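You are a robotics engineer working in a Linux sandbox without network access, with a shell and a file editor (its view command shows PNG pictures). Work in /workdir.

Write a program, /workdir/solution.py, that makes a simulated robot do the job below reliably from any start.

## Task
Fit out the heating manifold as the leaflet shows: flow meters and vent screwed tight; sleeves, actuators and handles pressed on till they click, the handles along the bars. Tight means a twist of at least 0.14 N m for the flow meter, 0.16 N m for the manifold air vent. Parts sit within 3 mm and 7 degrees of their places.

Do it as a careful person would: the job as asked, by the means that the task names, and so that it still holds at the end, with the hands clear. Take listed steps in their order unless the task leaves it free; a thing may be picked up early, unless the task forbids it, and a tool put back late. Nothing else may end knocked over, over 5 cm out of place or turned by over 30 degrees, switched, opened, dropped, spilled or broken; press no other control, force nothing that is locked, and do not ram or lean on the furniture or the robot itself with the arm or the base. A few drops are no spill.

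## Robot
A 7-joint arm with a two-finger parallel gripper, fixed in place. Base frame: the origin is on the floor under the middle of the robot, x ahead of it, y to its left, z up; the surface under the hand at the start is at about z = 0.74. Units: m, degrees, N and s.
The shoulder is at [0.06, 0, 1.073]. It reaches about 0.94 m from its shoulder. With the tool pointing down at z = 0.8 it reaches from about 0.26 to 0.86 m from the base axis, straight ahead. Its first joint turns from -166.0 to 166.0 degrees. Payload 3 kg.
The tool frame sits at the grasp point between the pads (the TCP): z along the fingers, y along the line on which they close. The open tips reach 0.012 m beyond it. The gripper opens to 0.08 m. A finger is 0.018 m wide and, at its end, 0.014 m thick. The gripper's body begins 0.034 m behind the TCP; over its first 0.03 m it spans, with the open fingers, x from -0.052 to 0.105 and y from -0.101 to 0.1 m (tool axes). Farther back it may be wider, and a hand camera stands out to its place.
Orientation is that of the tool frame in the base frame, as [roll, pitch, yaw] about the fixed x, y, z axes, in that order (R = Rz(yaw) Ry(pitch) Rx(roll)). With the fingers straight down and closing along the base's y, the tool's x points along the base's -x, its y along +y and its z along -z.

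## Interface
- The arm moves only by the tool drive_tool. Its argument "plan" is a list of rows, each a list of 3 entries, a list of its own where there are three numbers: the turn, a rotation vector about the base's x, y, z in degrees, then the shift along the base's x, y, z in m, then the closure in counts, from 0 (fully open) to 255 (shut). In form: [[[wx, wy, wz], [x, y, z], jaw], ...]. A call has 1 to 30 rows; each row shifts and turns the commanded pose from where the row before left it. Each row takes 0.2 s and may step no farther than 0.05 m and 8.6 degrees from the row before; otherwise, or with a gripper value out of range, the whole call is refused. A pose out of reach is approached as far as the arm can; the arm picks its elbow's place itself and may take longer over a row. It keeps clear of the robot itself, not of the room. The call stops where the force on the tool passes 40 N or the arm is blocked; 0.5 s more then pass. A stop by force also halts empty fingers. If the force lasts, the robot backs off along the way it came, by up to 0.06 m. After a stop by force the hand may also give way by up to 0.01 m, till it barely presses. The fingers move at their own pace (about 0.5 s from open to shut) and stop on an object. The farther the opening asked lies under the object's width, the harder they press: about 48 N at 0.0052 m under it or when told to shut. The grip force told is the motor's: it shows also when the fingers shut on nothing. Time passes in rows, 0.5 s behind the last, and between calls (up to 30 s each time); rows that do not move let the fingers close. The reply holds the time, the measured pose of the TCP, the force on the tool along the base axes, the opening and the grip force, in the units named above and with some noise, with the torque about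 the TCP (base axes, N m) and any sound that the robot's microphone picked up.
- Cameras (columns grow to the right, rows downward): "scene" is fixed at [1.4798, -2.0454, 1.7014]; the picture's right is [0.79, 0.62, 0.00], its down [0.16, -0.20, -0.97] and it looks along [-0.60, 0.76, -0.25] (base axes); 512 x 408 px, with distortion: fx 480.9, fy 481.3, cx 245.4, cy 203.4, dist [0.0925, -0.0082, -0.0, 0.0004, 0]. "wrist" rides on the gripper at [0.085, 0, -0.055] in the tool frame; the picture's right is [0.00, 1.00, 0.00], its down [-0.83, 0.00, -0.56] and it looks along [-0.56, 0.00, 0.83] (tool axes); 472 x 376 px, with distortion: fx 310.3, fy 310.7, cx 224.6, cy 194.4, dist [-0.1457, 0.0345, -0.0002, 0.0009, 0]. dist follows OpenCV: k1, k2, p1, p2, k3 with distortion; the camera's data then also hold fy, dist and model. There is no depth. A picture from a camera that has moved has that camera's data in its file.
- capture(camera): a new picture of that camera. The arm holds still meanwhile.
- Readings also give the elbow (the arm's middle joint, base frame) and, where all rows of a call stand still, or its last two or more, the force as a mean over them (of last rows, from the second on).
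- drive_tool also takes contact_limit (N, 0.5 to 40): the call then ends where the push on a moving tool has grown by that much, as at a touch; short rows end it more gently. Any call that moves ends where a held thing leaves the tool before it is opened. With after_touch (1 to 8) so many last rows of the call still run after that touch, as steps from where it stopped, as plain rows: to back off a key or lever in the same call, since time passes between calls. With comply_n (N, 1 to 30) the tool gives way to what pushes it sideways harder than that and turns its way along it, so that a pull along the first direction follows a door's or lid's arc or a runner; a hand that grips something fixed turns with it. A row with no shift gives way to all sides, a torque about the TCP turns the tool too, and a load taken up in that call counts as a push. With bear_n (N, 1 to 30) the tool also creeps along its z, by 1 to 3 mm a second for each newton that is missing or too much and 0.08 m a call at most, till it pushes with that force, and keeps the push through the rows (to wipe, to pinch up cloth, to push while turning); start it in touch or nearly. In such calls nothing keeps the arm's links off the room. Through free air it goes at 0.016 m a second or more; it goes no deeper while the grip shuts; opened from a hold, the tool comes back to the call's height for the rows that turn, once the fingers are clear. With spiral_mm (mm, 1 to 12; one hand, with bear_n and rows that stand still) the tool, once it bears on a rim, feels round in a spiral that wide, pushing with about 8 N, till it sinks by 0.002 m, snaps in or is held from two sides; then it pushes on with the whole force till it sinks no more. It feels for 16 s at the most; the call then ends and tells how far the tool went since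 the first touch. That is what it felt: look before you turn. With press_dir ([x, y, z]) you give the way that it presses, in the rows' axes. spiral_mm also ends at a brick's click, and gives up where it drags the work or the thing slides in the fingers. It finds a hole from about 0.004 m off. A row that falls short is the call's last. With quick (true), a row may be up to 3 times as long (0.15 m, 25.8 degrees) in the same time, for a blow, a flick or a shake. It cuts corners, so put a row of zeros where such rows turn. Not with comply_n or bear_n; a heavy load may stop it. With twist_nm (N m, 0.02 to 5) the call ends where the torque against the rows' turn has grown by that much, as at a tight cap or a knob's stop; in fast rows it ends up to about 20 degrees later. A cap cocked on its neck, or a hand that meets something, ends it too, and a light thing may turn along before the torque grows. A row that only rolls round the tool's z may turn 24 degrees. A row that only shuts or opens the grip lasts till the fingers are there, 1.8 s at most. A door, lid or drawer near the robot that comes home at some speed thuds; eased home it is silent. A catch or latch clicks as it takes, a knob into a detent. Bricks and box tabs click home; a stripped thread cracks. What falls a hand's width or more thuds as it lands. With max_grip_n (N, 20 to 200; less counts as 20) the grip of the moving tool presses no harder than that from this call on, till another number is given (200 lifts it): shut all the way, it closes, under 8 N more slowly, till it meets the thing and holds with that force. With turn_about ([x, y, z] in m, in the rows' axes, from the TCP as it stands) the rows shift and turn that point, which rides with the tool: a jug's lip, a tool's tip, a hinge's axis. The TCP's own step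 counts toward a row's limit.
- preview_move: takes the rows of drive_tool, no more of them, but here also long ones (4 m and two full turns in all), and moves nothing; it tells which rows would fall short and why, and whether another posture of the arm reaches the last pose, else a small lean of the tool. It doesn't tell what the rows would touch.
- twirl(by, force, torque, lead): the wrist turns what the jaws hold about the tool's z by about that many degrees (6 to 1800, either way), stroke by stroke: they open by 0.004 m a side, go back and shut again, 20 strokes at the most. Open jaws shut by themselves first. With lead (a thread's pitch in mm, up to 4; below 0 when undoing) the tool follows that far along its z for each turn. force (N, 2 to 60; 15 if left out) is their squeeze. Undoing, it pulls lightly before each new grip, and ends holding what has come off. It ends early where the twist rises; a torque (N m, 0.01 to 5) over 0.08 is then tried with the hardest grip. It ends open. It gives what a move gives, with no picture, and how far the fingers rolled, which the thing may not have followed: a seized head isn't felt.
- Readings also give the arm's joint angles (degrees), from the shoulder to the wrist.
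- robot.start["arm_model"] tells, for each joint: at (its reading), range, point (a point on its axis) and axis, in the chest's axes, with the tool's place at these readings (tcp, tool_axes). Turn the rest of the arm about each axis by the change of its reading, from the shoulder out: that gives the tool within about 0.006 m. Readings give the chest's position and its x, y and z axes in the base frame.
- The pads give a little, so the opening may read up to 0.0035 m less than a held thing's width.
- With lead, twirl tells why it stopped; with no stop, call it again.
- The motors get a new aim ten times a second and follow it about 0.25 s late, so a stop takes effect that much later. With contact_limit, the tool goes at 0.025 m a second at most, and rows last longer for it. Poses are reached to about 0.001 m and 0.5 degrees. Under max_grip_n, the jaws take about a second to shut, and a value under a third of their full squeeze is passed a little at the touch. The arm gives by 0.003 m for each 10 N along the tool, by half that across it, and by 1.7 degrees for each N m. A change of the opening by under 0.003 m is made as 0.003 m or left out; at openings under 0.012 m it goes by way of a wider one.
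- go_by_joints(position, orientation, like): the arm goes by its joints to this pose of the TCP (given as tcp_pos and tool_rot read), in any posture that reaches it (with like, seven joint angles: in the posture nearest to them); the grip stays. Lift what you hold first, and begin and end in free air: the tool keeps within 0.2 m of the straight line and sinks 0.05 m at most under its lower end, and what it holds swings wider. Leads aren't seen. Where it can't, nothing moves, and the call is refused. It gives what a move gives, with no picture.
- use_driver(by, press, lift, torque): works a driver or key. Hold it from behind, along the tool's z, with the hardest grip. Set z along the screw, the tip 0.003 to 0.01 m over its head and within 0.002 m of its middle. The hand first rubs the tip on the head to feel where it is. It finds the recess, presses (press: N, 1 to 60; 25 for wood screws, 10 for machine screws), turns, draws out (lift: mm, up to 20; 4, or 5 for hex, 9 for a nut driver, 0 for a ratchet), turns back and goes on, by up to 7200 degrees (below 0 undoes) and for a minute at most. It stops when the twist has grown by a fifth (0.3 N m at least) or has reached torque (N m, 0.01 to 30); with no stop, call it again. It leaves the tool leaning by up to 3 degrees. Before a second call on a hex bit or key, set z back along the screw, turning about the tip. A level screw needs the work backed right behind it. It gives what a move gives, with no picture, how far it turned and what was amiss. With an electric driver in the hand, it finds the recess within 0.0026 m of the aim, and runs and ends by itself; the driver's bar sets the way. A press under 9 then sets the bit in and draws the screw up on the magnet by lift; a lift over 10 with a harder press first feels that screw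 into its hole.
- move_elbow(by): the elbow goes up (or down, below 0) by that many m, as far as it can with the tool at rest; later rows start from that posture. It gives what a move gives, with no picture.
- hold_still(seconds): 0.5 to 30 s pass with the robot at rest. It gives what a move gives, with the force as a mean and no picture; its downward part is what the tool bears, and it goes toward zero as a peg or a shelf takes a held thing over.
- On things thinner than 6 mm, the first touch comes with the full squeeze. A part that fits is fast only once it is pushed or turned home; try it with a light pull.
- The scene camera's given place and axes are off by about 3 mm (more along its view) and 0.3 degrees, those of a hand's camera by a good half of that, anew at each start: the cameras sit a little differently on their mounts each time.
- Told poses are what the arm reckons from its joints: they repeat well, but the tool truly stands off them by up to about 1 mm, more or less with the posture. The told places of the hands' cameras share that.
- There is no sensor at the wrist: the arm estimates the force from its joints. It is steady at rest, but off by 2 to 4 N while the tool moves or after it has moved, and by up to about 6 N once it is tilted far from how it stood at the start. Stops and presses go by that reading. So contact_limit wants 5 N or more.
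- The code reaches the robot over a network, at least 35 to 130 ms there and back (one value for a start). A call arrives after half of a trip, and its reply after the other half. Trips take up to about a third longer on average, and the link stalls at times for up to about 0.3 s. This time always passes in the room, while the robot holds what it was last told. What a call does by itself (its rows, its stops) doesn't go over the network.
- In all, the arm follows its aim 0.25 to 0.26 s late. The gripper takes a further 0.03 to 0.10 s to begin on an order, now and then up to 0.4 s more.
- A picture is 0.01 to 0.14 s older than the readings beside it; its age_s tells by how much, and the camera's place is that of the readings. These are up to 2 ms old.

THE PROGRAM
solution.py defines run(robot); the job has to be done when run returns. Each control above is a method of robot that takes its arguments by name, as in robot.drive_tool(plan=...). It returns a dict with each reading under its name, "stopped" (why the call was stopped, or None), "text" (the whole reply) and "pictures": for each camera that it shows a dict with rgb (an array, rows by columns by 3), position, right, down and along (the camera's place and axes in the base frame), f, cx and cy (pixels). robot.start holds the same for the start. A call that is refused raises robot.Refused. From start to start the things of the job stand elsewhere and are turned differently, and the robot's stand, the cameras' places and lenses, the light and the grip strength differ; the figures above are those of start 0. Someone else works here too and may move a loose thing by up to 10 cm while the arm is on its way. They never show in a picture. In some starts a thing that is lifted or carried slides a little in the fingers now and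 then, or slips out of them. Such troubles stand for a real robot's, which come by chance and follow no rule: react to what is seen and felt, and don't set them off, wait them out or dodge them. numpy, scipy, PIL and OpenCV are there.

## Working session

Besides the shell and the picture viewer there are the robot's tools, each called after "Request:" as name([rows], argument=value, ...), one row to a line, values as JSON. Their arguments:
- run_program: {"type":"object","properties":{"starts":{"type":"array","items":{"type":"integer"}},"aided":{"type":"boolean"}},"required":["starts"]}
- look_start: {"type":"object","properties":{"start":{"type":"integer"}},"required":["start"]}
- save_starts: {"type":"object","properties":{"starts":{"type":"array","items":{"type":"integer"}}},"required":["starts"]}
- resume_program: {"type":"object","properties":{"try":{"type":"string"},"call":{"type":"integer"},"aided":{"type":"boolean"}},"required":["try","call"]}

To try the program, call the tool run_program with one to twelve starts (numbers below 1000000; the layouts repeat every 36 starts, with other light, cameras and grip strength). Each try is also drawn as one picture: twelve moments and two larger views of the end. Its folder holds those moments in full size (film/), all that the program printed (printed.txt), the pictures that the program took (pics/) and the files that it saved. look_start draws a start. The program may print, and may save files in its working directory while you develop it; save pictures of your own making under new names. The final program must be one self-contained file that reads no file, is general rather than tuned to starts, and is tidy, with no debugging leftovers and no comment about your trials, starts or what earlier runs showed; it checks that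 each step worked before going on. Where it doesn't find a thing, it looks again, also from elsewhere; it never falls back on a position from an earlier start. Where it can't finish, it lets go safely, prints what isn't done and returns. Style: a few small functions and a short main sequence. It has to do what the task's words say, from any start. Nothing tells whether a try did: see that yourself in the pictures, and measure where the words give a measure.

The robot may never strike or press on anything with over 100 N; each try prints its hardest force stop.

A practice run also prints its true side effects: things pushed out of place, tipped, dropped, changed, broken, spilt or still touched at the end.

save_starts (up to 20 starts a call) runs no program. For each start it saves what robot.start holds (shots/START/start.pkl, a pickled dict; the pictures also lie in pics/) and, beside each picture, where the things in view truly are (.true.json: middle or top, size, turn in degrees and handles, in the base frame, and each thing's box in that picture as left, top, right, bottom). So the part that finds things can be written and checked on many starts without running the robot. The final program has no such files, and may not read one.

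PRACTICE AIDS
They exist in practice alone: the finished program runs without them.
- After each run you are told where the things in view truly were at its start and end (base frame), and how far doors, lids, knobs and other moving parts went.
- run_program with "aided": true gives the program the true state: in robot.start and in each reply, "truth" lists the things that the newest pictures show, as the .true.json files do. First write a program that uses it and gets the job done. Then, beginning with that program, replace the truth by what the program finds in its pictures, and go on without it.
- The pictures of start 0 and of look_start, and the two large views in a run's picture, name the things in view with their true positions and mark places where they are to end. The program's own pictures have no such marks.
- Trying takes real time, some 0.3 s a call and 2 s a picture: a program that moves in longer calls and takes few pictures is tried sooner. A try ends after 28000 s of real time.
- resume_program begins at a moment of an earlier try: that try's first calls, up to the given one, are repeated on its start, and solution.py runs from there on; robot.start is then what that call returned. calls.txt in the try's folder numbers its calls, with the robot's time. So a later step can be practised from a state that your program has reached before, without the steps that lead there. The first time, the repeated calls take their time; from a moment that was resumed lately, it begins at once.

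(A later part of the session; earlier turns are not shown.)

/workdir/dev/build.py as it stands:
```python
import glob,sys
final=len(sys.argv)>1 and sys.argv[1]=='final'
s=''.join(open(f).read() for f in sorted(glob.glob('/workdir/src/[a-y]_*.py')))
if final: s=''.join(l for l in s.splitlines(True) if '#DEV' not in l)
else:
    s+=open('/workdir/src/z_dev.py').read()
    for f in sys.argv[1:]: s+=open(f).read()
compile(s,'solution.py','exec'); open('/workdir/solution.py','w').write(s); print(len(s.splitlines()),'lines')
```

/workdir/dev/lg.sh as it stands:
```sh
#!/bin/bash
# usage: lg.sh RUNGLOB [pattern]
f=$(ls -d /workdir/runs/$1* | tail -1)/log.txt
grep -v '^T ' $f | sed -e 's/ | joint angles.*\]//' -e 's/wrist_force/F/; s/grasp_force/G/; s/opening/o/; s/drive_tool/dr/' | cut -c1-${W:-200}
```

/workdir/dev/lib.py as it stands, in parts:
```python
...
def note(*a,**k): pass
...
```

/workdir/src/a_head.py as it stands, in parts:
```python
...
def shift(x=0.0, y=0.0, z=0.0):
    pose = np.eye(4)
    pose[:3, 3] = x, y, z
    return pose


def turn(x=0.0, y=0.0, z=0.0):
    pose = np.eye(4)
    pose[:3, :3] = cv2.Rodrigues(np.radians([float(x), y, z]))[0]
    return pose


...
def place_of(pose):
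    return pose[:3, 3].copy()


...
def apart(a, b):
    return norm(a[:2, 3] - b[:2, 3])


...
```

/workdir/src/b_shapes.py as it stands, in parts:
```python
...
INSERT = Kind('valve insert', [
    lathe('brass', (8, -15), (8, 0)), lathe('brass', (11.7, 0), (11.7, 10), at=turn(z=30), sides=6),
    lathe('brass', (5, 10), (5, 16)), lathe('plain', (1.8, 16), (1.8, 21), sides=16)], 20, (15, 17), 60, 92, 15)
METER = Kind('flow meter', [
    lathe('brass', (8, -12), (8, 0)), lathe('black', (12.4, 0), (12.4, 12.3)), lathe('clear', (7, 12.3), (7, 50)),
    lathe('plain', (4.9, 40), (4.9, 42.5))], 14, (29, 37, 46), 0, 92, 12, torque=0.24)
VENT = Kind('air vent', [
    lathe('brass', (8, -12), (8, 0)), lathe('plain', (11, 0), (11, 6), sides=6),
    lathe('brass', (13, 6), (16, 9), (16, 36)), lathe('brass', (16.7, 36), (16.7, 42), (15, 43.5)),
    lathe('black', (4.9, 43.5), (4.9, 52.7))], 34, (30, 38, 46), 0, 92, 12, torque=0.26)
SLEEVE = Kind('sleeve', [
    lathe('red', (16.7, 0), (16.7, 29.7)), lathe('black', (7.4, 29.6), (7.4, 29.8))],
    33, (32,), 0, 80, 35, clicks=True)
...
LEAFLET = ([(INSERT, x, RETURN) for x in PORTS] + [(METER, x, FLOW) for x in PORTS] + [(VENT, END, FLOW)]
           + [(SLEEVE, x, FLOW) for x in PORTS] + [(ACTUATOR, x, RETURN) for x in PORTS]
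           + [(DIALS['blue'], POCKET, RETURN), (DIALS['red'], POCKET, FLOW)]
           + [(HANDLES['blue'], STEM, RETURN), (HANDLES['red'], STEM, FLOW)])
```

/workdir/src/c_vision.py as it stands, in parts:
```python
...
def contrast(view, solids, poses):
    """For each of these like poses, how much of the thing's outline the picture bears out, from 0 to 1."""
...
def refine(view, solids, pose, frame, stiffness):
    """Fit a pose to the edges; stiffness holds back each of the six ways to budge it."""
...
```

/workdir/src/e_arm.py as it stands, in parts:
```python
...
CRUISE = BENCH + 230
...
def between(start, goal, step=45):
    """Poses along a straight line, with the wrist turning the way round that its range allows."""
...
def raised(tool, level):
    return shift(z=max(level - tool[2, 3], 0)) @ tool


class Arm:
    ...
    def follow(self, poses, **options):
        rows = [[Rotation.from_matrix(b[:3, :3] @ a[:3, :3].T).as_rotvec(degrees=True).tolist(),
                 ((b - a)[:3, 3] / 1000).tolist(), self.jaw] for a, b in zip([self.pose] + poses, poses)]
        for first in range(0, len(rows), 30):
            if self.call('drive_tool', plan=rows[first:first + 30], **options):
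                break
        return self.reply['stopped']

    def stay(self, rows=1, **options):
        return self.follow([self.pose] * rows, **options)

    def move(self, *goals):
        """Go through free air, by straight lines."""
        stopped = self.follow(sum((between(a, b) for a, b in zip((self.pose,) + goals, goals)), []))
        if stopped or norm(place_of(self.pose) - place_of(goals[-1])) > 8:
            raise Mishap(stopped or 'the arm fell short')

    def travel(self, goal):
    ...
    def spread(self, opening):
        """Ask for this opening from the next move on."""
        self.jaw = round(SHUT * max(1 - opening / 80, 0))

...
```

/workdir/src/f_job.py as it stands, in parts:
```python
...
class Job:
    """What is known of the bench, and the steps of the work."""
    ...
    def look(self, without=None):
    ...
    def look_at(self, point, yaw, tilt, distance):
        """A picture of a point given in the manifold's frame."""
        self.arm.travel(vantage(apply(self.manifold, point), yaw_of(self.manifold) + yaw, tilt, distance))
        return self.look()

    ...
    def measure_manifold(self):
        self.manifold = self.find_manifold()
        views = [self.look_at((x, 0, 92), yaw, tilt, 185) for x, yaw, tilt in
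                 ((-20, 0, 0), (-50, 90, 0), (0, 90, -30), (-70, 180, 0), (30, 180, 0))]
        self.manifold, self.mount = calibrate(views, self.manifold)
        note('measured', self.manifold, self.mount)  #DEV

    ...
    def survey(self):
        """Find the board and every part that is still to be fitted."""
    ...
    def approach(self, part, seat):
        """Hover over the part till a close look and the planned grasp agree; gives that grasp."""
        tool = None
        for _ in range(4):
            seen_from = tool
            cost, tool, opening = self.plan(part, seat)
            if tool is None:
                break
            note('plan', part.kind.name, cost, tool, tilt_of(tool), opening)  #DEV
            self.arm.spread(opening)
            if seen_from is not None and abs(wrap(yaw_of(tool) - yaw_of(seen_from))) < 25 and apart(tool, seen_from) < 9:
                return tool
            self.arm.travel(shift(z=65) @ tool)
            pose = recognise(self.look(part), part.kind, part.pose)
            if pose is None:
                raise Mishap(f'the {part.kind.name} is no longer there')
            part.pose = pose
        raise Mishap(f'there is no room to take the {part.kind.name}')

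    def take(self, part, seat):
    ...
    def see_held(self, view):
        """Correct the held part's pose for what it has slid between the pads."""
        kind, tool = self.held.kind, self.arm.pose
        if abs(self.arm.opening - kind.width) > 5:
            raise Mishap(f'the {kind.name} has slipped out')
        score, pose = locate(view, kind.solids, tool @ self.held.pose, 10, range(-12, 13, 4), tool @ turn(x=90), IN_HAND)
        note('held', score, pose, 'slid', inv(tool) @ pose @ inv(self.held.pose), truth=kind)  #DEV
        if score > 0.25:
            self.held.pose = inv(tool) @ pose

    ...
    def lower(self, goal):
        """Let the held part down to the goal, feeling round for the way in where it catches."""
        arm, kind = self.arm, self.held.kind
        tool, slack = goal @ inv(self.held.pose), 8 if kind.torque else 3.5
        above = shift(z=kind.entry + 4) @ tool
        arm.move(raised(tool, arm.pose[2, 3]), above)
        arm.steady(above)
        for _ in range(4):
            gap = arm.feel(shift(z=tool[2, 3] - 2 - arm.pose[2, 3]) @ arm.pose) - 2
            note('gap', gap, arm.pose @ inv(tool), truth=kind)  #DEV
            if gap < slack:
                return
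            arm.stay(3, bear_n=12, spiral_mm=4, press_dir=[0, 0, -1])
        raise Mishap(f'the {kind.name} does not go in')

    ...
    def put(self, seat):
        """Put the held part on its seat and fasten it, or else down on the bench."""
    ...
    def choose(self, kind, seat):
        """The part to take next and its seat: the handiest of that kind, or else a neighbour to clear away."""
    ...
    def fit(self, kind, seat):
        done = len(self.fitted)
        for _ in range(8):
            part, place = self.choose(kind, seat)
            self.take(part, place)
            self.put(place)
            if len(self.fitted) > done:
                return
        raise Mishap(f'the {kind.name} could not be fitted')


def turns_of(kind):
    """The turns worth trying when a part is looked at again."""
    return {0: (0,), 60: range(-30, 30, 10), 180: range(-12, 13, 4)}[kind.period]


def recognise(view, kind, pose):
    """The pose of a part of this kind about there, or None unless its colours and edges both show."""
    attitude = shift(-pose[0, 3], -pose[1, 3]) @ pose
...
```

View /tmp/a.png

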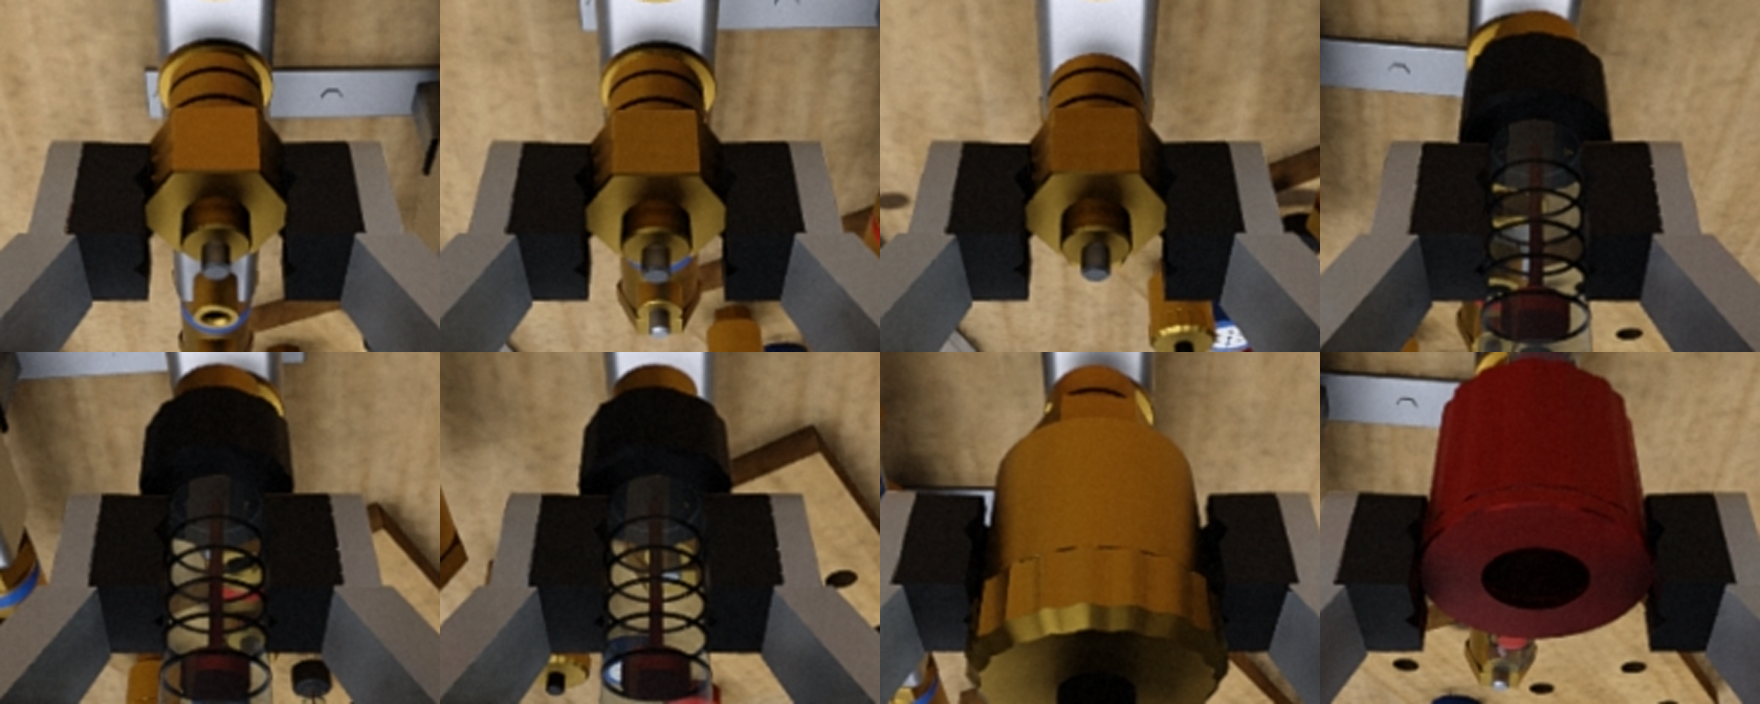

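```bash
cd /workdir && python3 - <<'E'
p='src/e_arm.py'; s=open(p).read()
s=s.replace('''        stopped = self.follow(sum((between(a, b) for a, b in zip((self.pose,) + goals, goals)), []))
        if stopped''','''        stopped = self.follow(sum((between(a, b) for a, b in zip((self.pose,) + goals, goals)), []))
        if not stopped and norm(place_of(self.pose) - place_of(goals[-1])) > 4:
            stopped = self.follow(between(self.pose, goals[-1]))
        if stopped''')
s=s.replace('''        for _ in range(4):
            if apart(self.pose, goal) > 0.35:''','''        for _ in range(3):
            if apart(self.pose, goal) > 0.5:''')
open(p,'w').write(s)
p='src/f_job.py'; s=open(p).read()
s=s.replace('''        if score > 0.25:
            self.held.pose = inv(tool) @ pose''','''        before = contrast(view, kind.solids, refine(view, kind.solids, tool @ self.held.pose, tool @ turn(x=90), (2, 2, 2, 5, 5, 5))[None])[0]
        note('before', before)  #DEV
        if score > before + 0.1:
            self.held.pose = inv(tool) @ pose''')
s=s.replace("note('gap', gap, arm.pose @ inv(tool), truth=kind)","note('gap', gap, inv(tool) @ arm.pose)")
s=s.replace('''            part, place = self.choose(kind, seat)
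            self.take(part, place)
            self.put(place)
''','''            try:
                part, place = self.choose(kind, seat)
                self.take(part, place)
                self.put(place)
            except Mishap as trouble:
                note('MISHAP', trouble)  #DEV
                print('mishap', trouble)  #DEV
                self.look()
                self.arm.spread(self.arm.opening + 11)
                self.arm.stay()
                self.held = None
                self.arm.move(raised(self.arm.pose, CRUISE))
                self.survey()
                if _ > 1 or 'seen' in str(trouble) or 'room' in str(trouble): return
''')
open(p,'w').write(s)
E
cat > dev/x_short.py <<'E'
_grasps = grasps
def grasps(part):
    if part.kind is INSERT:
        n = sum(p.kind is INSERT for p in JOB.fitted)
        return [(c, shift(*place_of(t)) @ turn(z=15 * n) @ shift(*-place_of(t)) @ t) for c, t in _grasps(part)]
    return _grasps(part)
def _run(robot):
    global JOB
    JOB = job = Job(robot)
    job.measure_manifold(); job.survey()
    for kind, x, y in LEAFLET:
        if kind not in (METER, VENT, SLEEVE):
            try: job.fit(kind, job.manifold @ shift(x, y, kind.level))
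            except Mishap as e: print('failed', e)
    job.look_at((-50, 0, 92), 90, -30, 300)
E
python3 dev/build.py dev/x_short.py
```

```text
1046 lines
```

Request:
run_program(starts=[2,3,4,5,7,10,11,12], aided=true)

```text
start 2: the program ran to its end; ended at 515 s after 313 calls; force stops 3, the hardest at 42 N; side effects: none; picture: runs/011_start2/film.png
truly, at the start (base frame, m): red thermometer middle [0.285, 0.638, 0.757], turned -80.0 degrees; blue thermometer middle [0.296, 0.571, 0.757], turned -80.0 degrees; valve actuator middle [0.755, 0.389, 0.767], turned -6.0 degrees; flow meter middle [0.218, 0.626, 0.777], turned -80.0 degrees; locking sleeve middle [0.631, 0.238, 0.755], turned -25.0 degrees; valve actuator middle [0.716, 0.293, 0.767], turned -54.0 degrees; flow meter middle [0.229, 0.559, 0.777], turned -80.0 degrees; locking sleeve middle [0.69, 0.171, 0.755], turned -40.0 degrees; valve actuator middle [0.913, 0.22, 0.767], turned -35.0 degrees; flow meter middle [0.241, 0.492, 0.777], turned -80.0 degrees; locking sleeve middle [0.729, 0.116, 0.755], turned -59.0 degrees; manifold air vent middle [0.308, 0.504, 0.778], turned -80.0 degrees; red butterfly handle middle [0.613, 0.141, 0.751], turned -10.0 degrees; blue butterfly handle middle [0.652, 0.04, 0.751], turned -75.0 degrees
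truly, at the end (base frame, m): valve insert middle [0.578, 0.394, 0.835], turned -31.0 degrees; red thermometer middle [0.425, 0.4, 0.831], turned -15.0 degrees; blue thermometer middle [0.498, 0.473, 0.831], turned -76.0 degrees; valve actuator middle [0.618, 0.359, 0.9], turned 55.0 degrees; flow meter middle [0.218, 0.626, 0.777], turned -80.0 degrees; locking sleeve middle [0.631, 0.238, 0.755], turned -25.0 degrees; valve actuator middle [0.617, 0.355, 0.848], turned 67.0 degrees; flow meter middle [0.229, 0.559, 0.777], turned -80.0 degrees; locking sleeve middle [0.69, 0.171, 0.755], turned -40.0 degrees; valve actuator middle [0.617, 0.358, 0.952], turned 143.0 degrees; flow meter middle [0.241, 0.492, 0.777], turned -80.0 degrees; locking sleeve middle [0.729, 0.116, 0.755], turned -59.0 degrees; manifold air vent middle [0.308, 0.504, 0.778], turned -80.0 degrees; red butterfly handle middle [0.38, 0.444, 0.835], turned 135.0 degrees; blue butterfly handle middle [0.454, 0.518, 0.835], turned -45.0 degrees; manifold leaflet middle [0.482, 0.785, 0.873], turned -39.0 degrees
mishap no valve insert is to be seen
mishap the actuator does not click
mishap stopped in row 2: the force on the tool passed its limit at 40 N (the readings are from after the stop); the commanded pose is now the measured one
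mishap stopped in row 12: the force on the tool passed its limit at 40 N (the readings are from after the stop); the commanded pose is now the measured one
mishap no actuator is to be seen
mishap no actuator is to be seen
real 1814 s

start 3: the program ran to its end; ended at 361 s after 238 calls; force stops 0; side effects: none; picture: runs/011_start3/film.png
truly, at the start (base frame, m): valve insert middle [0.253, 0.591, 0.761], turned -37.0 degrees; valve insert middle [0.307, 0.55, 0.761], turned -20.0 degrees; valve insert middle [0.362, 0.51, 0.761], turned -3.0 degrees; red thermometer middle [0.334, 0.7, 0.757], turned -37.0 degrees; blue thermometer middle [0.388, 0.66, 0.757], turned -37.0 degrees; valve actuator middle [0.749, 0.351, 0.767], turned -77.0 degrees; flow meter middle [0.293, 0.646, 0.777], turned -37.0 degrees; locking sleeve middle [0.596, 0.167, 0.755], turned -32.0 degrees; valve actuator middle [0.801, 0.275, 0.767], turned -77.0 degrees; flow meter middle [0.348, 0.605, 0.777], turned -37.0 degrees; locking sleeve middle [0.717, 0.23, 0.755], turned -30.0 degrees; valve actuator middle [0.838, 0.205, 0.767], turned -37.0 degrees; flow meter middle [0.402, 0.565, 0.777], turned -37.0 degrees; locking sleeve middle [0.77, 0.139, 0.755], turned -16.0 degrees; manifold air vent middle [0.443, 0.619, 0.778], turned -37.0 degrees; red butterfly handle middle [0.533, 0.111, 0.751], turned -19.0 degrees
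truly, at the end (base frame, m): valve insert middle [0.362, 0.51, 0.761], turned -2.0 degrees; red thermometer middle [0.425, 0.4, 0.831], turned -16.0 degrees; blue thermometer middle [0.499, 0.473, 0.831], turned -88.0 degrees; valve actuator middle [0.617, 0.355, 0.848], turned -6.0 degrees; flow meter middle [0.293, 0.645, 0.777], turned -36.0 degrees; locking sleeve middle [0.596, 0.167, 0.755], turned -32.0 degrees; valve actuator middle [0.578, 0.394, 0.848], turned -21.0 degrees; flow meter middle [0.348, 0.605, 0.777], turned -36.0 degrees; locking sleeve middle [0.717, 0.23, 0.755], turned -30.0 degrees; valve actuator middle [0.539, 0.433, 0.848], turned 130.0 degrees; flow meter middle [0.402, 0.564, 0.777], turned -36.0 degrees; locking sleeve middle [0.77, 0.139, 0.755], turned -16.0 degrees; manifold air vent middle [0.443, 0.619, 0.778], turned -36.0 degrees; red butterfly handle middle [0.38, 0.444, 0.835], turned 135.0 degrees; blue butterfly handle middle [0.454, 0.518, 0.835], turned -46.0 degrees; drilled parts board middle [0.348, 0.605, 0.749], turned -36.0 degrees
mishap there is no room to take the valve insert
real 1456 s

start 4: the program ran to its end; ended at 609 s after 334 calls; force stops 1, the hardest at 40 N; side effects: none; picture: runs/011_start4/film.png
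truly, at the start (base frame, m): valve actuator middle [0.715, 0.293, 0.767], turned -16.0 degrees; locking sleeve middle [0.638, 0.154, 0.755], turned -29.0 degrees; valve actuator middle [0.784, 0.355, 0.767], turned -68.0 degrees; locking sleeve middle [0.718, 0.194, 0.755], turned -41.0 degrees; valve actuator middle [0.842, 0.24, 0.767], turned -54.0 degrees; locking sleeve middle [0.766, 0.12, 0.755], turned -18.0 degrees; red butterfly handle middle [0.528, 0.209, 0.751], turned -15.0 degrees; blue butterfly handle middle [0.632, 0.057, 0.751], turned -25.0 degrees; drilled parts board middle [0.196, 0.554, 0.749], turned -37.0 degrees
truly, at the end (base frame, m): valve insert middle [0.535, 0.322, 0.75], turned 51.0 degrees; red thermometer middle [0.425, 0.399, 0.831], turned -17.0 degrees; blue thermometer middle [0.498, 0.473, 0.831], turned 16.0 degrees; valve actuator middle [0.617, 0.355, 0.848], turned 106.0 degrees; locking sleeve middle [0.378, 0.194, 0.755], turned 101.0 degrees; valve actuator middle [0.615, 0.356, 0.9], turned 87.0 degrees; flow meter middle [0.196, 0.554, 0.777], turned -37.0 degrees; locking sleeve middle [0.718, 0.194, 0.755], turned -41.0 degrees; valve actuator middle [0.578, 0.394, 0.848], turned 92.0 degrees; flow meter middle [0.251, 0.513, 0.777], turned -37.0 degrees; manifold air vent middle [0.292, 0.567, 0.778], turned -37.0 degrees; red butterfly handle middle [0.528, 0.209, 0.751], turned -15.0 degrees; blue butterfly handle middle [0.454, 0.518, 0.835], turned 128.0 degrees; manifold leaflet middle [0.414, 0.783, 0.873], turned -42.0 degrees
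mishap the valve insert does not go in
mishap no valve insert is to be seen
mishap the actuator does not go in
mishap stopped in row 2: the force on the tool passed its limit at 40 N (the readings are from after the stop); the commanded pose is now the measured one
mishap no actuator is to be seen
mishap there is no room to take the red handle
real 2228 s

start 5: the program ran to its end; ended at 391 s after 246 calls; force stops 0; side effects: none; picture: runs/011_start5/film.png
truly, at the start (base frame, m): valve insert middle [0.275, 0.58, 0.761], turned 3.0 degrees; valve insert middle [0.341, 0.563, 0.761], turned 20.0 degrees; red thermometer middle [0.243, 0.728, 0.757], turned -14.0 degrees; blue thermometer middle [0.309, 0.711, 0.757], turned -14.0 degrees; valve actuator middle [0.746, 0.302, 0.767], turned -83.0 degrees; locking sleeve middle [0.645, 0.247, 0.755], turned -17.0 degrees; valve actuator middle [0.842, 0.311, 0.767], turned -47.0 degrees; flow meter middle [0.292, 0.646, 0.777], turned -14.0 degrees; locking sleeve middle [0.612, 0.195, 0.755], turned -24.0 degrees; valve actuator middle [0.859, 0.214, 0.767], turned -48.0 degrees; flow meter middle [0.358, 0.629, 0.777], turned -14.0 degrees; locking sleeve middle [0.771, 0.096, 0.755], turned -46.0 degrees; manifold air vent middle [0.375, 0.694, 0.778], turned -14.0 degrees; red butterfly handle middle [0.648, 0.115, 0.751], turned -16.0 degrees; blue butterfly handle middle [0.588, 0.035, 0.751], turned -16.0 degrees
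truly, at the end (base frame, m): red thermometer middle [0.425, 0.399, 0.831], turned 1.0 degrees; blue thermometer middle [0.498, 0.473, 0.831], turned 75.0 degrees; valve actuator middle [0.617, 0.355, 0.848], turned 9.0 degrees; flow meter middle [0.226, 0.662, 0.777], turned -14.0 degrees; locking sleeve middle [0.645, 0.247, 0.755], turned -17.0 degrees; valve actuator middle [0.539, 0.433, 0.848], turned 131.0 degrees; flow meter middle [0.292, 0.645, 0.777], turned -14.0 degrees; locking sleeve middle [0.612, 0.195, 0.755], turned -24.0 degrees; valve actuator middle [0.578, 0.394, 0.848], turned 121.0 degrees; flow meter middle [0.358, 0.628, 0.777], turned -14.0 degrees; locking sleeve middle [0.771, 0.096, 0.755], turned -46.0 degrees; manifold air vent middle [0.375, 0.694, 0.778], turned -14.0 degrees; red butterfly handle middle [0.38, 0.444, 0.835], turned 135.0 degrees; blue butterfly handle middle [0.454, 0.518, 0.835], turned 135.0 degrees; manifold leaflet middle [0.534, 0.79, 0.873], turned -47.0 degrees; drilled parts board middle [0.292, 0.645, 0.749], turned -14.0 degrees
real 1577 s

start 7: the program ran to its end; ended at 551 s after 329 calls; force stops 0; side effects: none; picture: runs/011_start7/film.png
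truly, at the start (base frame, m): valve insert middle [0.169, 0.607, 0.761], turned -37.0 degrees; valve insert middle [0.223, 0.566, 0.761], turned -20.0 degrees; valve insert middle [0.278, 0.526, 0.761], turned -3.0 degrees; red thermometer middle [0.25, 0.716, 0.757], turned -37.0 degrees; blue thermometer middle [0.305, 0.675, 0.757], turned -37.0 degrees; valve actuator middle [0.771, 0.285, 0.767], turned -34.0 degrees; flow meter middle [0.21, 0.662, 0.777], turned -37.0 degrees; locking sleeve middle [0.706, 0.238, 0.755], turned -65.0 degrees; valve actuator middle [0.865, 0.301, 0.767], turned -47.0 degrees; flow meter middle [0.264, 0.621, 0.777], turned -37.0 degrees; locking sleeve middle [0.691, 0.094, 0.755], turned -66.0 degrees; valve actuator middle [0.902, 0.242, 0.767], turned -47.0 degrees; flow meter middle [0.318, 0.58, 0.777], turned -37.0 degrees; locking sleeve middle [0.782, 0.086, 0.755], turned -18.0 degrees; manifold air vent middle [0.359, 0.634, 0.778], turned -37.0 degrees; blue butterfly handle middle [0.809, 0.181, 0.751], turned -92.0 degrees
truly, at the end (base frame, m): valve insert middle [0.578, 0.394, 0.835], turned 31.0 degrees; valve insert middle [0.539, 0.433, 0.835], turned 15.0 degrees; red thermometer middle [0.425, 0.4, 0.831], turned -13.0 degrees; blue thermometer middle [0.499, 0.473, 0.831], turned -29.0 degrees; valve actuator middle [0.617, 0.355, 0.848], turned 56.0 degrees; locking sleeve middle [0.706, 0.238, 0.755], turned -65.0 degrees; valve actuator middle [0.865, 0.301, 0.767], turned -47.0 degrees; flow meter middle [0.264, 0.621, 0.777], turned -37.0 degrees; locking sleeve middle [0.691, 0.094, 0.755], turned -66.0 degrees; valve actuator middle [0.902, 0.242, 0.767], turned -47.0 degrees; flow meter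 middle [0.318, 0.58, 0.777], turned -37.0 degrees; locking sleeve middle [0.782, 0.086, 0.755], turned -18.0 degrees; manifold air vent middle [0.359, 0.634, 0.778], turned -37.0 degrees; red butterfly handle middle [0.38, 0.444, 0.835], turned 134.0 degrees; blue butterfly handle middle [0.454, 0.518, 0.835], turned -45.0 degrees; drilled parts board middle [0.264, 0.621, 0.749], turned -37.0 degrees
mishap stopped in row 25: the arm was blocked; the commanded pose is now the measured one
mishap the actuator is no longer there
mishap the actuator is no longer there
mishap the actuator is no longer there
mishap the actuator is no longer there
mishap the actuator is no longer there
mishap the red handle is no longer there
real 1994 s

start 10: the program ran to its end; ended at 360 s after 242 calls; force stops 0; side effects: none; picture: runs/011_start10/film.png
truly, at the start (base frame, m): valve insert middle [0.152, 0.46, 0.761], turned -26.0 degrees; valve insert middle [0.213, 0.43, 0.761], turned -9.0 degrees; valve insert middle [0.275, 0.401, 0.761], turned 8.0 degrees; red thermometer middle [0.211, 0.582, 0.757], turned -26.0 degrees; blue thermometer middle [0.272, 0.553, 0.757], turned -26.0 degrees; valve actuator middle [0.742, 0.264, 0.767], turned -10.0 degrees; flow meter middle [0.181, 0.521, 0.777], turned -26.0 degrees; locking sleeve middle [0.517, 0.21, 0.755], turned -42.0 degrees; valve actuator middle [0.826, 0.354, 0.767], turned -83.0 degrees; flow meter middle [0.243, 0.492, 0.777], turned -26.0 degrees; locking sleeve middle [0.694, 0.15, 0.755], turned -31.0 degrees; valve actuator middle [0.869, 0.218, 0.767], turned -72.0 degrees; flow meter middle [0.304, 0.462, 0.777], turned -26.0 degrees; locking sleeve middle [0.834,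 0.14, 0.755], turned -26.0 degrees; manifold air vent middle [0.333, 0.523, 0.778], turned -26.0 degrees; red butterfly handle middle [0.567, 0.099, 0.751], turned -22.0 degrees
truly, at the end (base frame, m): red thermometer middle [0.425, 0.399, 0.831], turned -13.0 degrees; blue thermometer middle [0.499, 0.473, 0.831], turned 2.0 degrees; valve actuator middle [0.617, 0.355, 0.848], turned 34.0 degrees; flow meter middle [0.181, 0.521, 0.777], turned -26.0 degrees; locking sleeve middle [0.517, 0.21, 0.755], turned -42.0 degrees; valve actuator middle [0.539, 0.433, 0.848], turned 55.0 degrees; flow meter middle [0.243, 0.492, 0.777], turned -26.0 degrees; locking sleeve middle [0.694, 0.15, 0.755], turned -31.0 degrees; valve actuator middle [0.578, 0.394, 0.848], turned 97.0 degrees; flow meter middle [0.304, 0.462, 0.777], turned -26.0 degrees; locking sleeve middle [0.834, 0.14, 0.755], turned -26.0 degrees; manifold air vent middle [0.333, 0.523, 0.778], turned -26.0 degrees; red butterfly handle middle [0.38, 0.444, 0.835], turned 134.0 degrees; blue butterfly handle middle [0.454, 0.518, 0.835], turned -45.0 degrees; drilled parts board middle [0.243, 0.492, 0.749], turned -26.0 degrees; manifold leaflet middle [0.551, 0.772, 0.873], turned -46.0 degrees
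real 1341 s

start 11: the program ran to its end; ended at 642 s after 388 calls; force stops 0; side effects: none; picture: runs/011_start11/film.png
truly, at the start (base frame, m): valve insert middle [0.177, 0.656, 0.761], turned -58.0 degrees; valve insert middle [0.212, 0.598, 0.761], turned -41.0 degrees; valve insert middle [0.248, 0.54, 0.761], turned -24.0 degrees; red thermometer middle [0.293, 0.727, 0.757], turned -58.0 degrees; blue thermometer middle [0.328, 0.669, 0.757], turned -58.0 degrees; valve actuator middle [0.795, 0.383, 0.767], turned -41.0 degrees; flow meter middle [0.235, 0.691, 0.777], turned -58.0 degrees; locking sleeve middle [0.52, 0.202, 0.755], turned -28.0 degrees; valve actuator middle [0.76, 0.241, 0.767], turned -63.0 degrees; flow meter middle [0.27, 0.633, 0.777], turned -58.0 degrees; locking sleeve middle [0.806, 0.2, 0.755], turned -50.0 degrees; valve actuator middle [0.894, 0.262, 0.767], turned -58.0 degrees; flow meter middle [0.306, 0.575, 0.777], turned -58.0 degrees; locking sleeve middle [0.792, 0.103, 0.755], turned -55.0 degrees; manifold air vent middle [0.364, 0.611, 0.778], turned -58.0 degrees; red butterfly handle middle [0.555, 0.077, 0.751], turned -11.0 degrees
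truly, at the end (base frame, m): valve insert middle [0.248, 0.54, 0.761], turned -24.0 degrees; red thermometer middle [0.425, 0.4, 0.831], turned -13.0 degrees; blue thermometer middle [0.499, 0.473, 0.831], turned -90.0 degrees; valve actuator middle [0.578, 0.394, 0.848], turned 87.0 degrees; locking sleeve middle [0.555, 0.192, 0.755], turned -30.0 degrees; valve actuator middle [0.617, 0.355, 0.848], turned -21.0 degrees; flow meter middle [0.27, 0.633, 0.777], turned -58.0 degrees; locking sleeve middle [0.806, 0.2, 0.755], turned -50.0 degrees; valve actuator middle [0.508, 0.21, 0.767], turned 119.0 degrees; flow meter middle [0.306, 0.575, 0.777], turned -58.0 degrees; locking sleeve middle [0.792, 0.103, 0.755], turned -55.0 degrees; manifold air vent middle [0.364, 0.611, 0.778], turned -58.0 degrees; red butterfly handle middle [0.541, 0.092, 0.75], turned -2.0 degrees; blue butterfly handle middle [0.454, 0.518, 0.835], turned -45.0 degrees; manifold leaflet middle [0.591, 0.771, 0.873], turned -41.0 degrees; drilled parts board middle [0.27, 0.633, 0.749], turned -58.0 degrees
mishap the valve insert is no longer there
mishap the valve insert is no longer there
mishap no valve insert is to be seen
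mishap something is in the way of the actuator
mishap something is in the way of the actuator
mishap stopped in row 4: the held thing left the tool; the commanded pose is now the measured one
mishap stopped in row 5: the held thing left the tool; the commanded pose is now the measured one
mishap the red handle is no longer there
mishap the red handle is no longer there
real 2327 s

start 12: the program ran to its end; ended at 568 s after 327 calls; force stops 1, the hardest at 40 N; side effects: none; picture: runs/011_start12/film.png
truly, at the start (base frame, m): red thermometer middle [0.226, 0.686, 0.757], turned -8.0 degrees; blue thermometer middle [0.294, 0.677, 0.757], turned -8.0 degrees; valve actuator middle [0.721, 0.375, 0.767], turned -49.0 degrees; flow meter middle [0.217, 0.618, 0.777], turned -8.0 degrees; locking sleeve middle [0.612, 0.19, 0.755], turned -12.0 degrees; valve actuator middle [0.821, 0.228, 0.767], turned -33.0 degrees; flow meter middle [0.285, 0.609, 0.777], turned -8.0 degrees; locking sleeve middle [0.769, 0.268, 0.755], turned -69.0 degrees; valve actuator middle [0.897, 0.291, 0.767], turned -61.0 degrees; flow meter middle [0.352, 0.6, 0.777], turned -8.0 degrees; locking sleeve middle [0.713, 0.136, 0.755], turned -55.0 degrees; manifold air vent middle [0.361, 0.667, 0.778], turned -8.0 degrees; red butterfly handle middle [0.724, 0.243, 0.751], turned -42.0 degrees; blue butterfly handle middle [0.671, 0.063, 0.751], turned -39.0 degrees
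truly, at the end (base frame, m): valve insert middle [0.578, 0.394, 0.835], turned 91.0 degrees; valve insert middle [0.539, 0.433, 0.835], turned 76.0 degrees; red thermometer middle [0.425, 0.4, 0.831], turned 13.0 degrees; blue thermometer middle [0.498, 0.473, 0.831], turned 63.0 degrees; valve actuator middle [0.617, 0.355, 0.848], turned 15.0 degrees; flow meter middle [0.217, 0.618, 0.777], turned -8.0 degrees; locking sleeve middle [0.612, 0.19, 0.755], turned -12.0 degrees; valve actuator middle [0.617, 0.355, 0.9], turned 26.0 degrees; flow meter middle [0.285, 0.609, 0.777], turned -8.0 degrees; locking sleeve middle [0.772, 0.27, 0.755], turned -72.0 degrees; valve actuator middle [0.974, 0.347, 0.767], turned -65.0 degrees; flow meter middle [0.352, 0.6, 0.777], turned -8.0 degrees; locking sleeve middle [0.713, 0.136, 0.755], turned -55.0 degrees; manifold air vent middle [0.361, 0.667, 0.778], turned -8.0 degrees; red butterfly handle middle [0.724, 0.243, 0.751], turned -42.0 degrees; blue butterfly handle middle [0.454, 0.518, 0.835], turned -45.0 degrees
mishap the actuator does not go in
mishap stopped in row 2: the force on the tool passed its limit at 40 N (the readings are from after the stop); the commanded pose is now the measured one
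mishap the actuator is no longer there
mishap there is no room to take the actuator
mishap there is no room to take the actuator
mishap something is in the way of the red handle
mishap something is in the way of the red handle
mishap something is in the way of the red handle
real 1990 s
```

```bash
cd /workdir; for s in 2 4 11; do echo "== $s"; W=170 dev/lg.sh 011_start$s | grep -E '^# (held|MISHAP|gap|press|check|plan)|heard|left the tool' | sed -e 's/^# //; s/valve insert/ins/; s/ l180>/>/' | awk '{k=$1} k=="plan" && last=="plan" {next} {print; last=k}' | cut -c1-135 | head -52; done
```

```text
== 2
plan ins 0.27 <173.6 481.0 771.8 y127.1> 0.00 38
held 0.41 <620.3 352.4 888.7 y-105.5 l1.6> slid <3.8 -0.1 -3.1 y0.1 l1.2> | err [2.3, -1.7, 1.7] yaw -46.0 tilt 1
gap 12.59 <-0.5 -1.0 -12.6 y-0.1 l1.1>
gap -0.51 <-0.9 0.1 0.5 y-0.0 l0.6>
check 0.50 <-0.8 -1.3 -0.9 y-1.5 l0.3>
plan ins 0.38 <162.0 548.3 771.8 y132.0> 0.00 38
held 0.43 <581.7 393.1 889.3 y-45.3 l7.4> slid <5.9 -0.2 -3.1 y-0.1 l7.5> | err [4.1, -1.1, 2.3] yaw -43.0 tilt 1
gap -0.18 <-0.1 0.1 0.2 y-0.2 l0.2>
check 0.54 <-0.8 -0.4 0.2 y13.3 l0.2>
MISHAP no ins is to be seen
plan actuator 2.45 <716.8 293.2 773.8 y20.0> 0.00 59
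held 0.54 <620.7 353.2 886.0 y119.9 l6.7> slid <-1.0 -0.2 -2.3 y0.0 l7.1> | err [0.8, -0.2, 1.2] yaw 66.0 tilt 0
gap 15.18 <-0.9 -0.3 -15.2 y0.1 l0.2>
gap 3.88 <1.3 -0.4 -4.1 y0.1 l0.6>
gap 3.48 <1.1 -0.8 -3.6 y0.3 l1.2>
press 20 False <618.6 353.8 822.0 y119.7 l1.2>
press 30 False <618.7 354.0 821.8 y119.8 l1.3>
press 30 False <618.7 354.1 821.7 y119.8 l1.3>
MISHAP the actuator does not click
plan actuator 33.84 <756.2 389.6 782.8 y70.0> 0.00 59
held 0.51 <620.3 352.0 886.7 y59.7 l5.9> slid <0.9 -0.1 -3.6 y0.0 l6.1> | err [1.1, -1.2, 2.0] yaw 54.0 tilt 1
134 dr {'plan': 2} t=226.6 p=[619.9, 356.9, 893.3] r=[179.6, 5.7, -49.8] F: [0.0, 0.9, 2.8] | o: 0.0395 | G: 34.5 | heard: snap | stopp
MISHAP stopped in row 2: the force on the tool passed its limit at 40 N (the readings are from after the stop); the commanded pose is n
plan actuator 161.00 <913.4 220.0 773.8 y20.0 l140> 40.00 59
held 0.65 <379.1 195.2 803.8 y149.7 l1.9> slid <-1.0 -0.3 0.0 y-0.0 l1.9> | err [1.3, -0.4, -0.9] yaw 82.0 tilt 0
gap -0.00 <0.6 -1.0 -0.5 y-0.0 l0.1>
plan actuator 0.17 <378.2 195.1 773.8 y80.0> 0.00 59
173 dr {'plan': 12} t=298.0 p=[617.8, 357.2, 956.5] r=[179.9, 0.2, -39.3] F: [-1.8, 0.2, 1.3] | o: 0.041 | G: 37.8 | heard: pop | stopp
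MISHAP stopped in row 12: the force on the tool passed its limit at 40 N (the readings are from after the stop); the commanded pose is 
175 dr {'plan': 1} t=299.0 p=[617.6, 357.3, 956.4] r=[179.9, 0.2, -39.3] F: [-1.2, 0.5, 0.9] | mean force: [-1.16, 0.48, 1.0] | o: 0.05
MISHAP no actuator is to be seen
MISHAP no actuator is to be seen
plan blue thermometer 0.87 <296.5 571.5 771.8 y130.0> 0.00 56
held 0.72 <500.4 472.3 886.4 y-75.3 l0.4> slid <0.4 -0.1 -1.2 y0.0 l0.2> | err [0.4, 0.3, -0.4] yaw -75.0 tilt 0
gap -0.64 <-0.8 -0.3 0.6 y0.1 l0.2>
check 0.69 <-0.3 -0.4 1.2 y1.9 l1.1>
plan red thermometer 2.28 <285.5 639.1 771.8 y70.0> 0.00 56
held 0.69 <425.8 399.2 886.6 y-15.3 l0.4> slid <0.5 -0.1 -1.1 y0.0 l0.1> | err [0.8, 0.2, -0.2] yaw -16.0 tilt 0
gap -0.99 <-1.1 -0.4 1.0 y-0.4 l0.4>
check 0.70 <-0.2 0.5 1.2 y-0.6 l1.4>
plan blue handle 2.78 <652.4 40.7 753.8 y104.5> 0.00 38
held 0.59 <456.1 517.7 871.6 y134.8 l0.2> slid <0.7 0.1 0.1 y-0.1 l0.5> | err [0.2, -0.3, -0.5] yaw -45.0 tilt 0
gap 0.97 <-0.4 -0.1 -1.0 y0.0 l0.2>
press 20 False <454.4 518.5 823.8 y134.8 l0.1>
press 30 True <453.8 518.2 822.9 y134.8 l0.1>
check 0.58 <-0.5 0.7 1.3 y-0.9 l0.7>
plan red handle 113.48 <613.4 141.7 753.8 y-10.2 l170> -10.00 38
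held 0.48 <380.8 193.8 787.3 y-44.9 l1.3> slid <1.3 -0.1 -0.5 y-0.1 l1.2> | err [1.6, -0.1, -0.9] yaw 135.0 tilt 0
gap 0.00 <-0.4 0.5 -0.1 y-0.0 l0.6>
plan red handle 2.92 <378.2 195.1 753.8 y134.8> 0.00 38
held 0.51 <381.9 444.3 870.8 y-45.2 l0.2> slid <0.9 0.1 -0.6 y0.0 l0.2> | err [0.8, -0.7, -0.3] yaw 135.0 tilt 0
gap 1.02 <0.1 -0.1 -1.0 y0.0 l0.2>
== 4
plan ins 2.90 <210.0 457.1 772.4 y58.8> 0.00 38
held 0.42 <612.6 358.8 885.5 y14.6 l5.4> slid <-4.7 0.3 2.3 y0.0 l5.6> | err [-4.2, 4.5, -2.5] yaw 74.0 tilt 0
gap -0.32 <-0.6 -0.3 0.3 y-0.1 l0.2>
check 0.48 <-0.9 1.0 -0.9 y-1.6 l0.4>
plan ins 3.70 <154.5 498.7 772.4 y50.3> 0.00 38
held 0.36 <569.9 398.4 884.3 y75.4 l4.6> slid <-7.9 0.6 3.6 y-0.0 l4.6> | err [-6.9, 4.2, -3.7] yaw 91.0 tilt 2
gap 10.50 <1.2 0.6 -10.4 y-0.2 l0.2>
gap 10.70 <-1.4 11.1 -10.8 y-0.3 l0.3>
gap 10.40 <-3.0 12.5 -10.6 y-0.3 l0.2>
gap 10.30 <-3.7 13.8 -10.5 y-0.1 l0.2>
MISHAP the ins does not go in
plan ins 4.38 <104.7 540.7 772.4 y-142.0> 0.00 38
held 0.35 <572.0 397.6 884.1 y-104.7 l4.7> slid <-4.9 0.3 2.5 y0.0 l4.7> | err [-5.8, 3.4, -2.9] yaw -90.0 tilt 1
gap -0.27 <-0.7 -0.5 0.3 y-0.1 l0.2>
check 0.45 <-0.3 -0.5 -0.1 y12.9 l0.2>
MISHAP no ins is to be seen
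plan actuator 2.95 <715.4 291.7 774.4 y10.0> 0.00 59
held 0.53 <619.0 353.3 886.9 y120.0 l6.2> slid <0.1 0.2 -2.7 y0.0 l6.5> | err [0.7, -0.9, 2.1] yaw 108.0 tilt 0
gap 15.95 <-1.0 0.4 -15.9 y-0.3 l0.5>
gap 4.75 <1.9 -0.7 -5.0 y-0.2 l1.3>
gap 4.05 <0.8 0.2 -4.2 y0.0 l2.1>
gap 4.15 <1.0 -1.4 -4.3 y1.3 l1.8>
MISHAP the actuator does not go in
plan actuator 114.06 <783.6 353.7 774.4 y40.0 l170> 10.00 59
held 0.51 <412.2 229.1 804.5 y90.4 l4.8> slid <-2.9 -0.0 -0.2 y-0.0 l5.1> | err [-0.0, 1.1, -0.3] yaw 21.0 tilt 0
gap -0.50 <0.4 -0.7 0.4 y0.0 l0.3>
plan actuator 0.10 <413.4 229.3 774.4 y80.0> 0.00 59
held 0.40 <619.6 351.9 885.6 y149.8 l7.2> slid <-0.4 0.1 -2.6 y-0.0 l7.1> | err [1.0, -0.9, 1.7] yaw 85.0 tilt 0
162 dr {'plan': 2} t=340.6 p=[617.5, 354.5, 904.1] r=[-179.9, 6.7, -40.0] F: [0.0, -0.5, 0.9] | o: 0.0406 | G: 47.9 | heard: snap | sto
MISHAP stopped in row 2: the force on the tool passed its limit at 40 N (the readings are from after the stop); the commanded pose is n
plan actuator 120.60 <842.7 238.1 774.4 y50.0 l160> 20.00 59
held 0.73 <378.8 193.8 804.4 y90.3 l4.8> slid <-2.7 -0.2 0.5 y-0.0 l4.6> | err [-1.0, 0.3, -1.4] yaw 33.0 tilt 0
gap 0.88 <-0.3 -0.0 -0.8 y0.2 l0.3>
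plan actuator 0.18 <378.0 193.9 774.4 y80.0> 0.00 59
held 0.22 <577.0 394.8 882.4 y150.1 l0.7> slid <-1.0 0.2 0.6 y0.0 l0.4> | err [-0.3, -0.0, -1.3] yaw 92.0 tilt 0
gap 1.35 <0.8 -0.1 -1.4 y-0.1 l0.1>
press 20 True <578.3 393.3 819.6 y150.1 l0.1>
check 0.22 <-0.5 -0.1 0.8 y0.7 l0.5>
MISHAP no actuator is to be seen
plan blue thermometer 13.93 <237.5 606.8 772.4 y80.0> 0.00 50
held 0.70 <498.2 472.6 887.1 y14.7 l0.4> slid <-0.3 0.5 -0.9 y-0.0 l0.2> | err [0.2, -0.4, 0.3] yaw 16.0 tilt 0
gap -0.34 <-0.1 0.1 0.3 y-0.1 l0.2>
check 0.71 <-0.4 0.1 0.8 y-0.9 l0.7>
plan red thermometer 0.70 <185.7 645.7 772.4 y110.0> 0.00 56
held 0.71 <423.2 398.0 886.5 y-30.1 l0.4> slid <0.1 0.2 -0.7 y-0.0 l0.1> | err [0.2, 0.0, -0.3] yaw -17.0 tilt 0
gap -0.16 <-0.1 -0.6 0.2 y0.1 l0.2>
check 0.70 <0.1 0.4 0.7 y0.3 l0.9>
plan blue handle 3.78 <632.5 55.4 754.4 y-25.0> 0.00 38
held 0.36 <453.4 518.0 871.1 y-44.7 l0.1> slid <-1.3 0.2 0.7 y-0.1 l0.2> | err [-0.6, 0.0, -1.0] yaw 128.0 tilt 0
gap 1.83 <-0.0 -0.2 -1.8 y-0.2 l0.4>
press 20 True <454.1 517.6 823.9 y-44.8 l0.4>
check 0.62 <1.2 0.4 2.4 y-7.5 l0.7>
== 11
plan ins 4.93 <178.3 656.5 770.3 y-176.7> 0.00 38
MISHAP the ins is no longer there
plan ins 4.00 <212.0 597.7 770.3 y80.7> 0.00 38
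held 0.43 <619.3 351.5 890.0 y74.5 l2.9> slid <0.9 0.2 -4.3 y0.1 l2.9> | err [-0.8, -0.4, -1.0] yaw 15.0 tilt 0
gap -2.35 <-1.8 -0.0 2.4 y0.1 l0.6>
check 0.44 <0.9 1.5 -0.6 y-1.6 l0.0>
plan ins 5.65 <178.2 656.7 770.3 y-162.2> 0.00 38
MISHAP the ins is no longer there
plan ins 4.28 <178.1 656.2 770.3 y79.1> 0.00 38
held 0.36 <577.7 394.5 888.0 y73.9 l2.8> slid <-2.3 0.4 -1.9 y-0.0 l2.9> | err [-2.4, 1.5, -3.0] yaw 28.0 tilt 1
gap 12.00 <-1.4 -0.8 -12.0 y0.2 l0.5>
gap -1.20 <-2.6 -0.5 1.3 y0.3 l1.0>
check 0.43 <0.7 1.5 -0.5 y12.3 l0.2>
MISHAP no ins is to be seen
plan actuator 1.31 <761.5 238.9 773.3 y90.0> 0.00 59
held 0.54 <616.2 354.7 882.8 y44.5 l0.4> slid <-1.3 0.4 1.3 y-0.0 l0.3> | err [-0.9, -0.2, -2.9] yaw -22.0 tilt 0
gap 1.39 <0.6 -0.3 -1.4 y-0.3 l0.1>
press 20 False <617.7 354.6 819.5 y45.0 l0.1>
press 30 True <617.0 354.2 818.3 y45.0 l0.1>
check 0.51 <0.1 0.7 -0.1 y1.3 l1.1>
plan actuator 124.47 <796.8 380.2 773.3 y50.0 l160> 20.00 59
held 0.61 <411.7 231.4 802.0 y89.5 l1.0> slid <-2.1 0.1 1.7 y0.0 l0.9> | err [-1.5, 0.8, -2.6] yaw 40.0 tilt 0
gap 0.50 <-0.4 -0.6 -0.4 y0.2 l0.4>
plan actuator 0.10 <413.2 229.5 773.3 y80.0> 0.00 59
held 0.50 <578.3 393.5 881.7 y134.7 l0.7> slid <-1.9 0.1 1.2 y0.0 l0.4> | err [-1.0, 0.4, -3.0] yaw 87.0 tilt 1
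gap 1.06 <0.7 -0.3 -1.1 y0.1 l0.3>
press 20 True <578.0 392.9 818.3 y134.6 l0.2>
check 0.55 <1.7 0.2 -0.5 y-1.6 l1.5>
plan actuator 156.33 <896.0 259.9 773.3 y10.0 l140> 40.00 59
MISHAP something is in the way of the actuator
plan actuator 156.23 <895.8 260.1 773.3 y10.0 l140> 40.00 59
MISHAP something is in the way of the actuator
plan actuator 156.31 <895.8 260.3 773.3 y10.0 l140> 40.00 59
held 0.67 <407.5 235.7 803.2 y104.7 l0.9> slid <-6.7 0.3 5.9 y-0.0 l1.0> | err [-1.6, 2.1, -1.5] yaw 55.0 tilt 1
gap 0.77 <-0.9 0.3 -0.2 y0.1 l0.4>
plan actuator 0.10 <413.2 229.5 773.3 y80.0> 0.00 59
246 dr {'plan': 5} t=401.1 p=[414.4, 227.9, 889.7] r=[179.8, -0.2, -100.1] F: [0.2, -0.4, 0.0] | o: 0.0 | G: 33.3 | stopped in row 4: t
MISHAP stopped in row 4: the held thing left the tool; the commanded pose is now the measured one
plan blue thermometer 2.35 <330.6 668.2 771.3 y160.0> 0.00 56
held 0.74 <500.3 472.0 885.4 y-90.6 l0.1> slid <0.3 0.1 -0.5 y0.0 l0.4> | err [-0.7, 0.0, -1.4] yaw -90.0 tilt 0
gap -0.21 <-0.3 -0.4 0.2 y0.3 l0.1>
check 0.69 <-0.4 -0.5 0.6 y-1.7 l0.9>
plan red thermometer 1.85 <296.0 723.2 771.3 y80.0> 0.00 56
held 0.67 <425.1 398.6 885.9 y-0.4 l0.1> slid <-0.2 -0.0 -1.2 y0.0 l0.2> | err [-0.9, 0.6, -1.9] yaw -13.0 tilt 0
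gap -1.11 <-0.5 -0.5 1.1 y0.0 l0.0>
check 0.68 <-0.5 0.6 0.9 y-4.1 l1.0>
plan blue handle 3.37 <631.3 12.5 753.3 y113.6> 0.00 38
held 0.61 <455.7 518.3 871.1 y134.3 l0.5> slid <-0.7 -0.0 -0.3 y0.2 l0.6> | err [-0.4, 0.4, -2.0] yaw -45.0 tilt 0
gap 0.54 <0.1 0.1 -0.5 y-0.3 l0.2>
press 20 True <454.0 517.8 821.8 y135.0 l0.0>
check 0.58 <0.7 0.7 1.0 y-0.5 l0.3>
plan red handle 3.20 <556.1 75.8 753.3 y-10.3> 0.00 38
```

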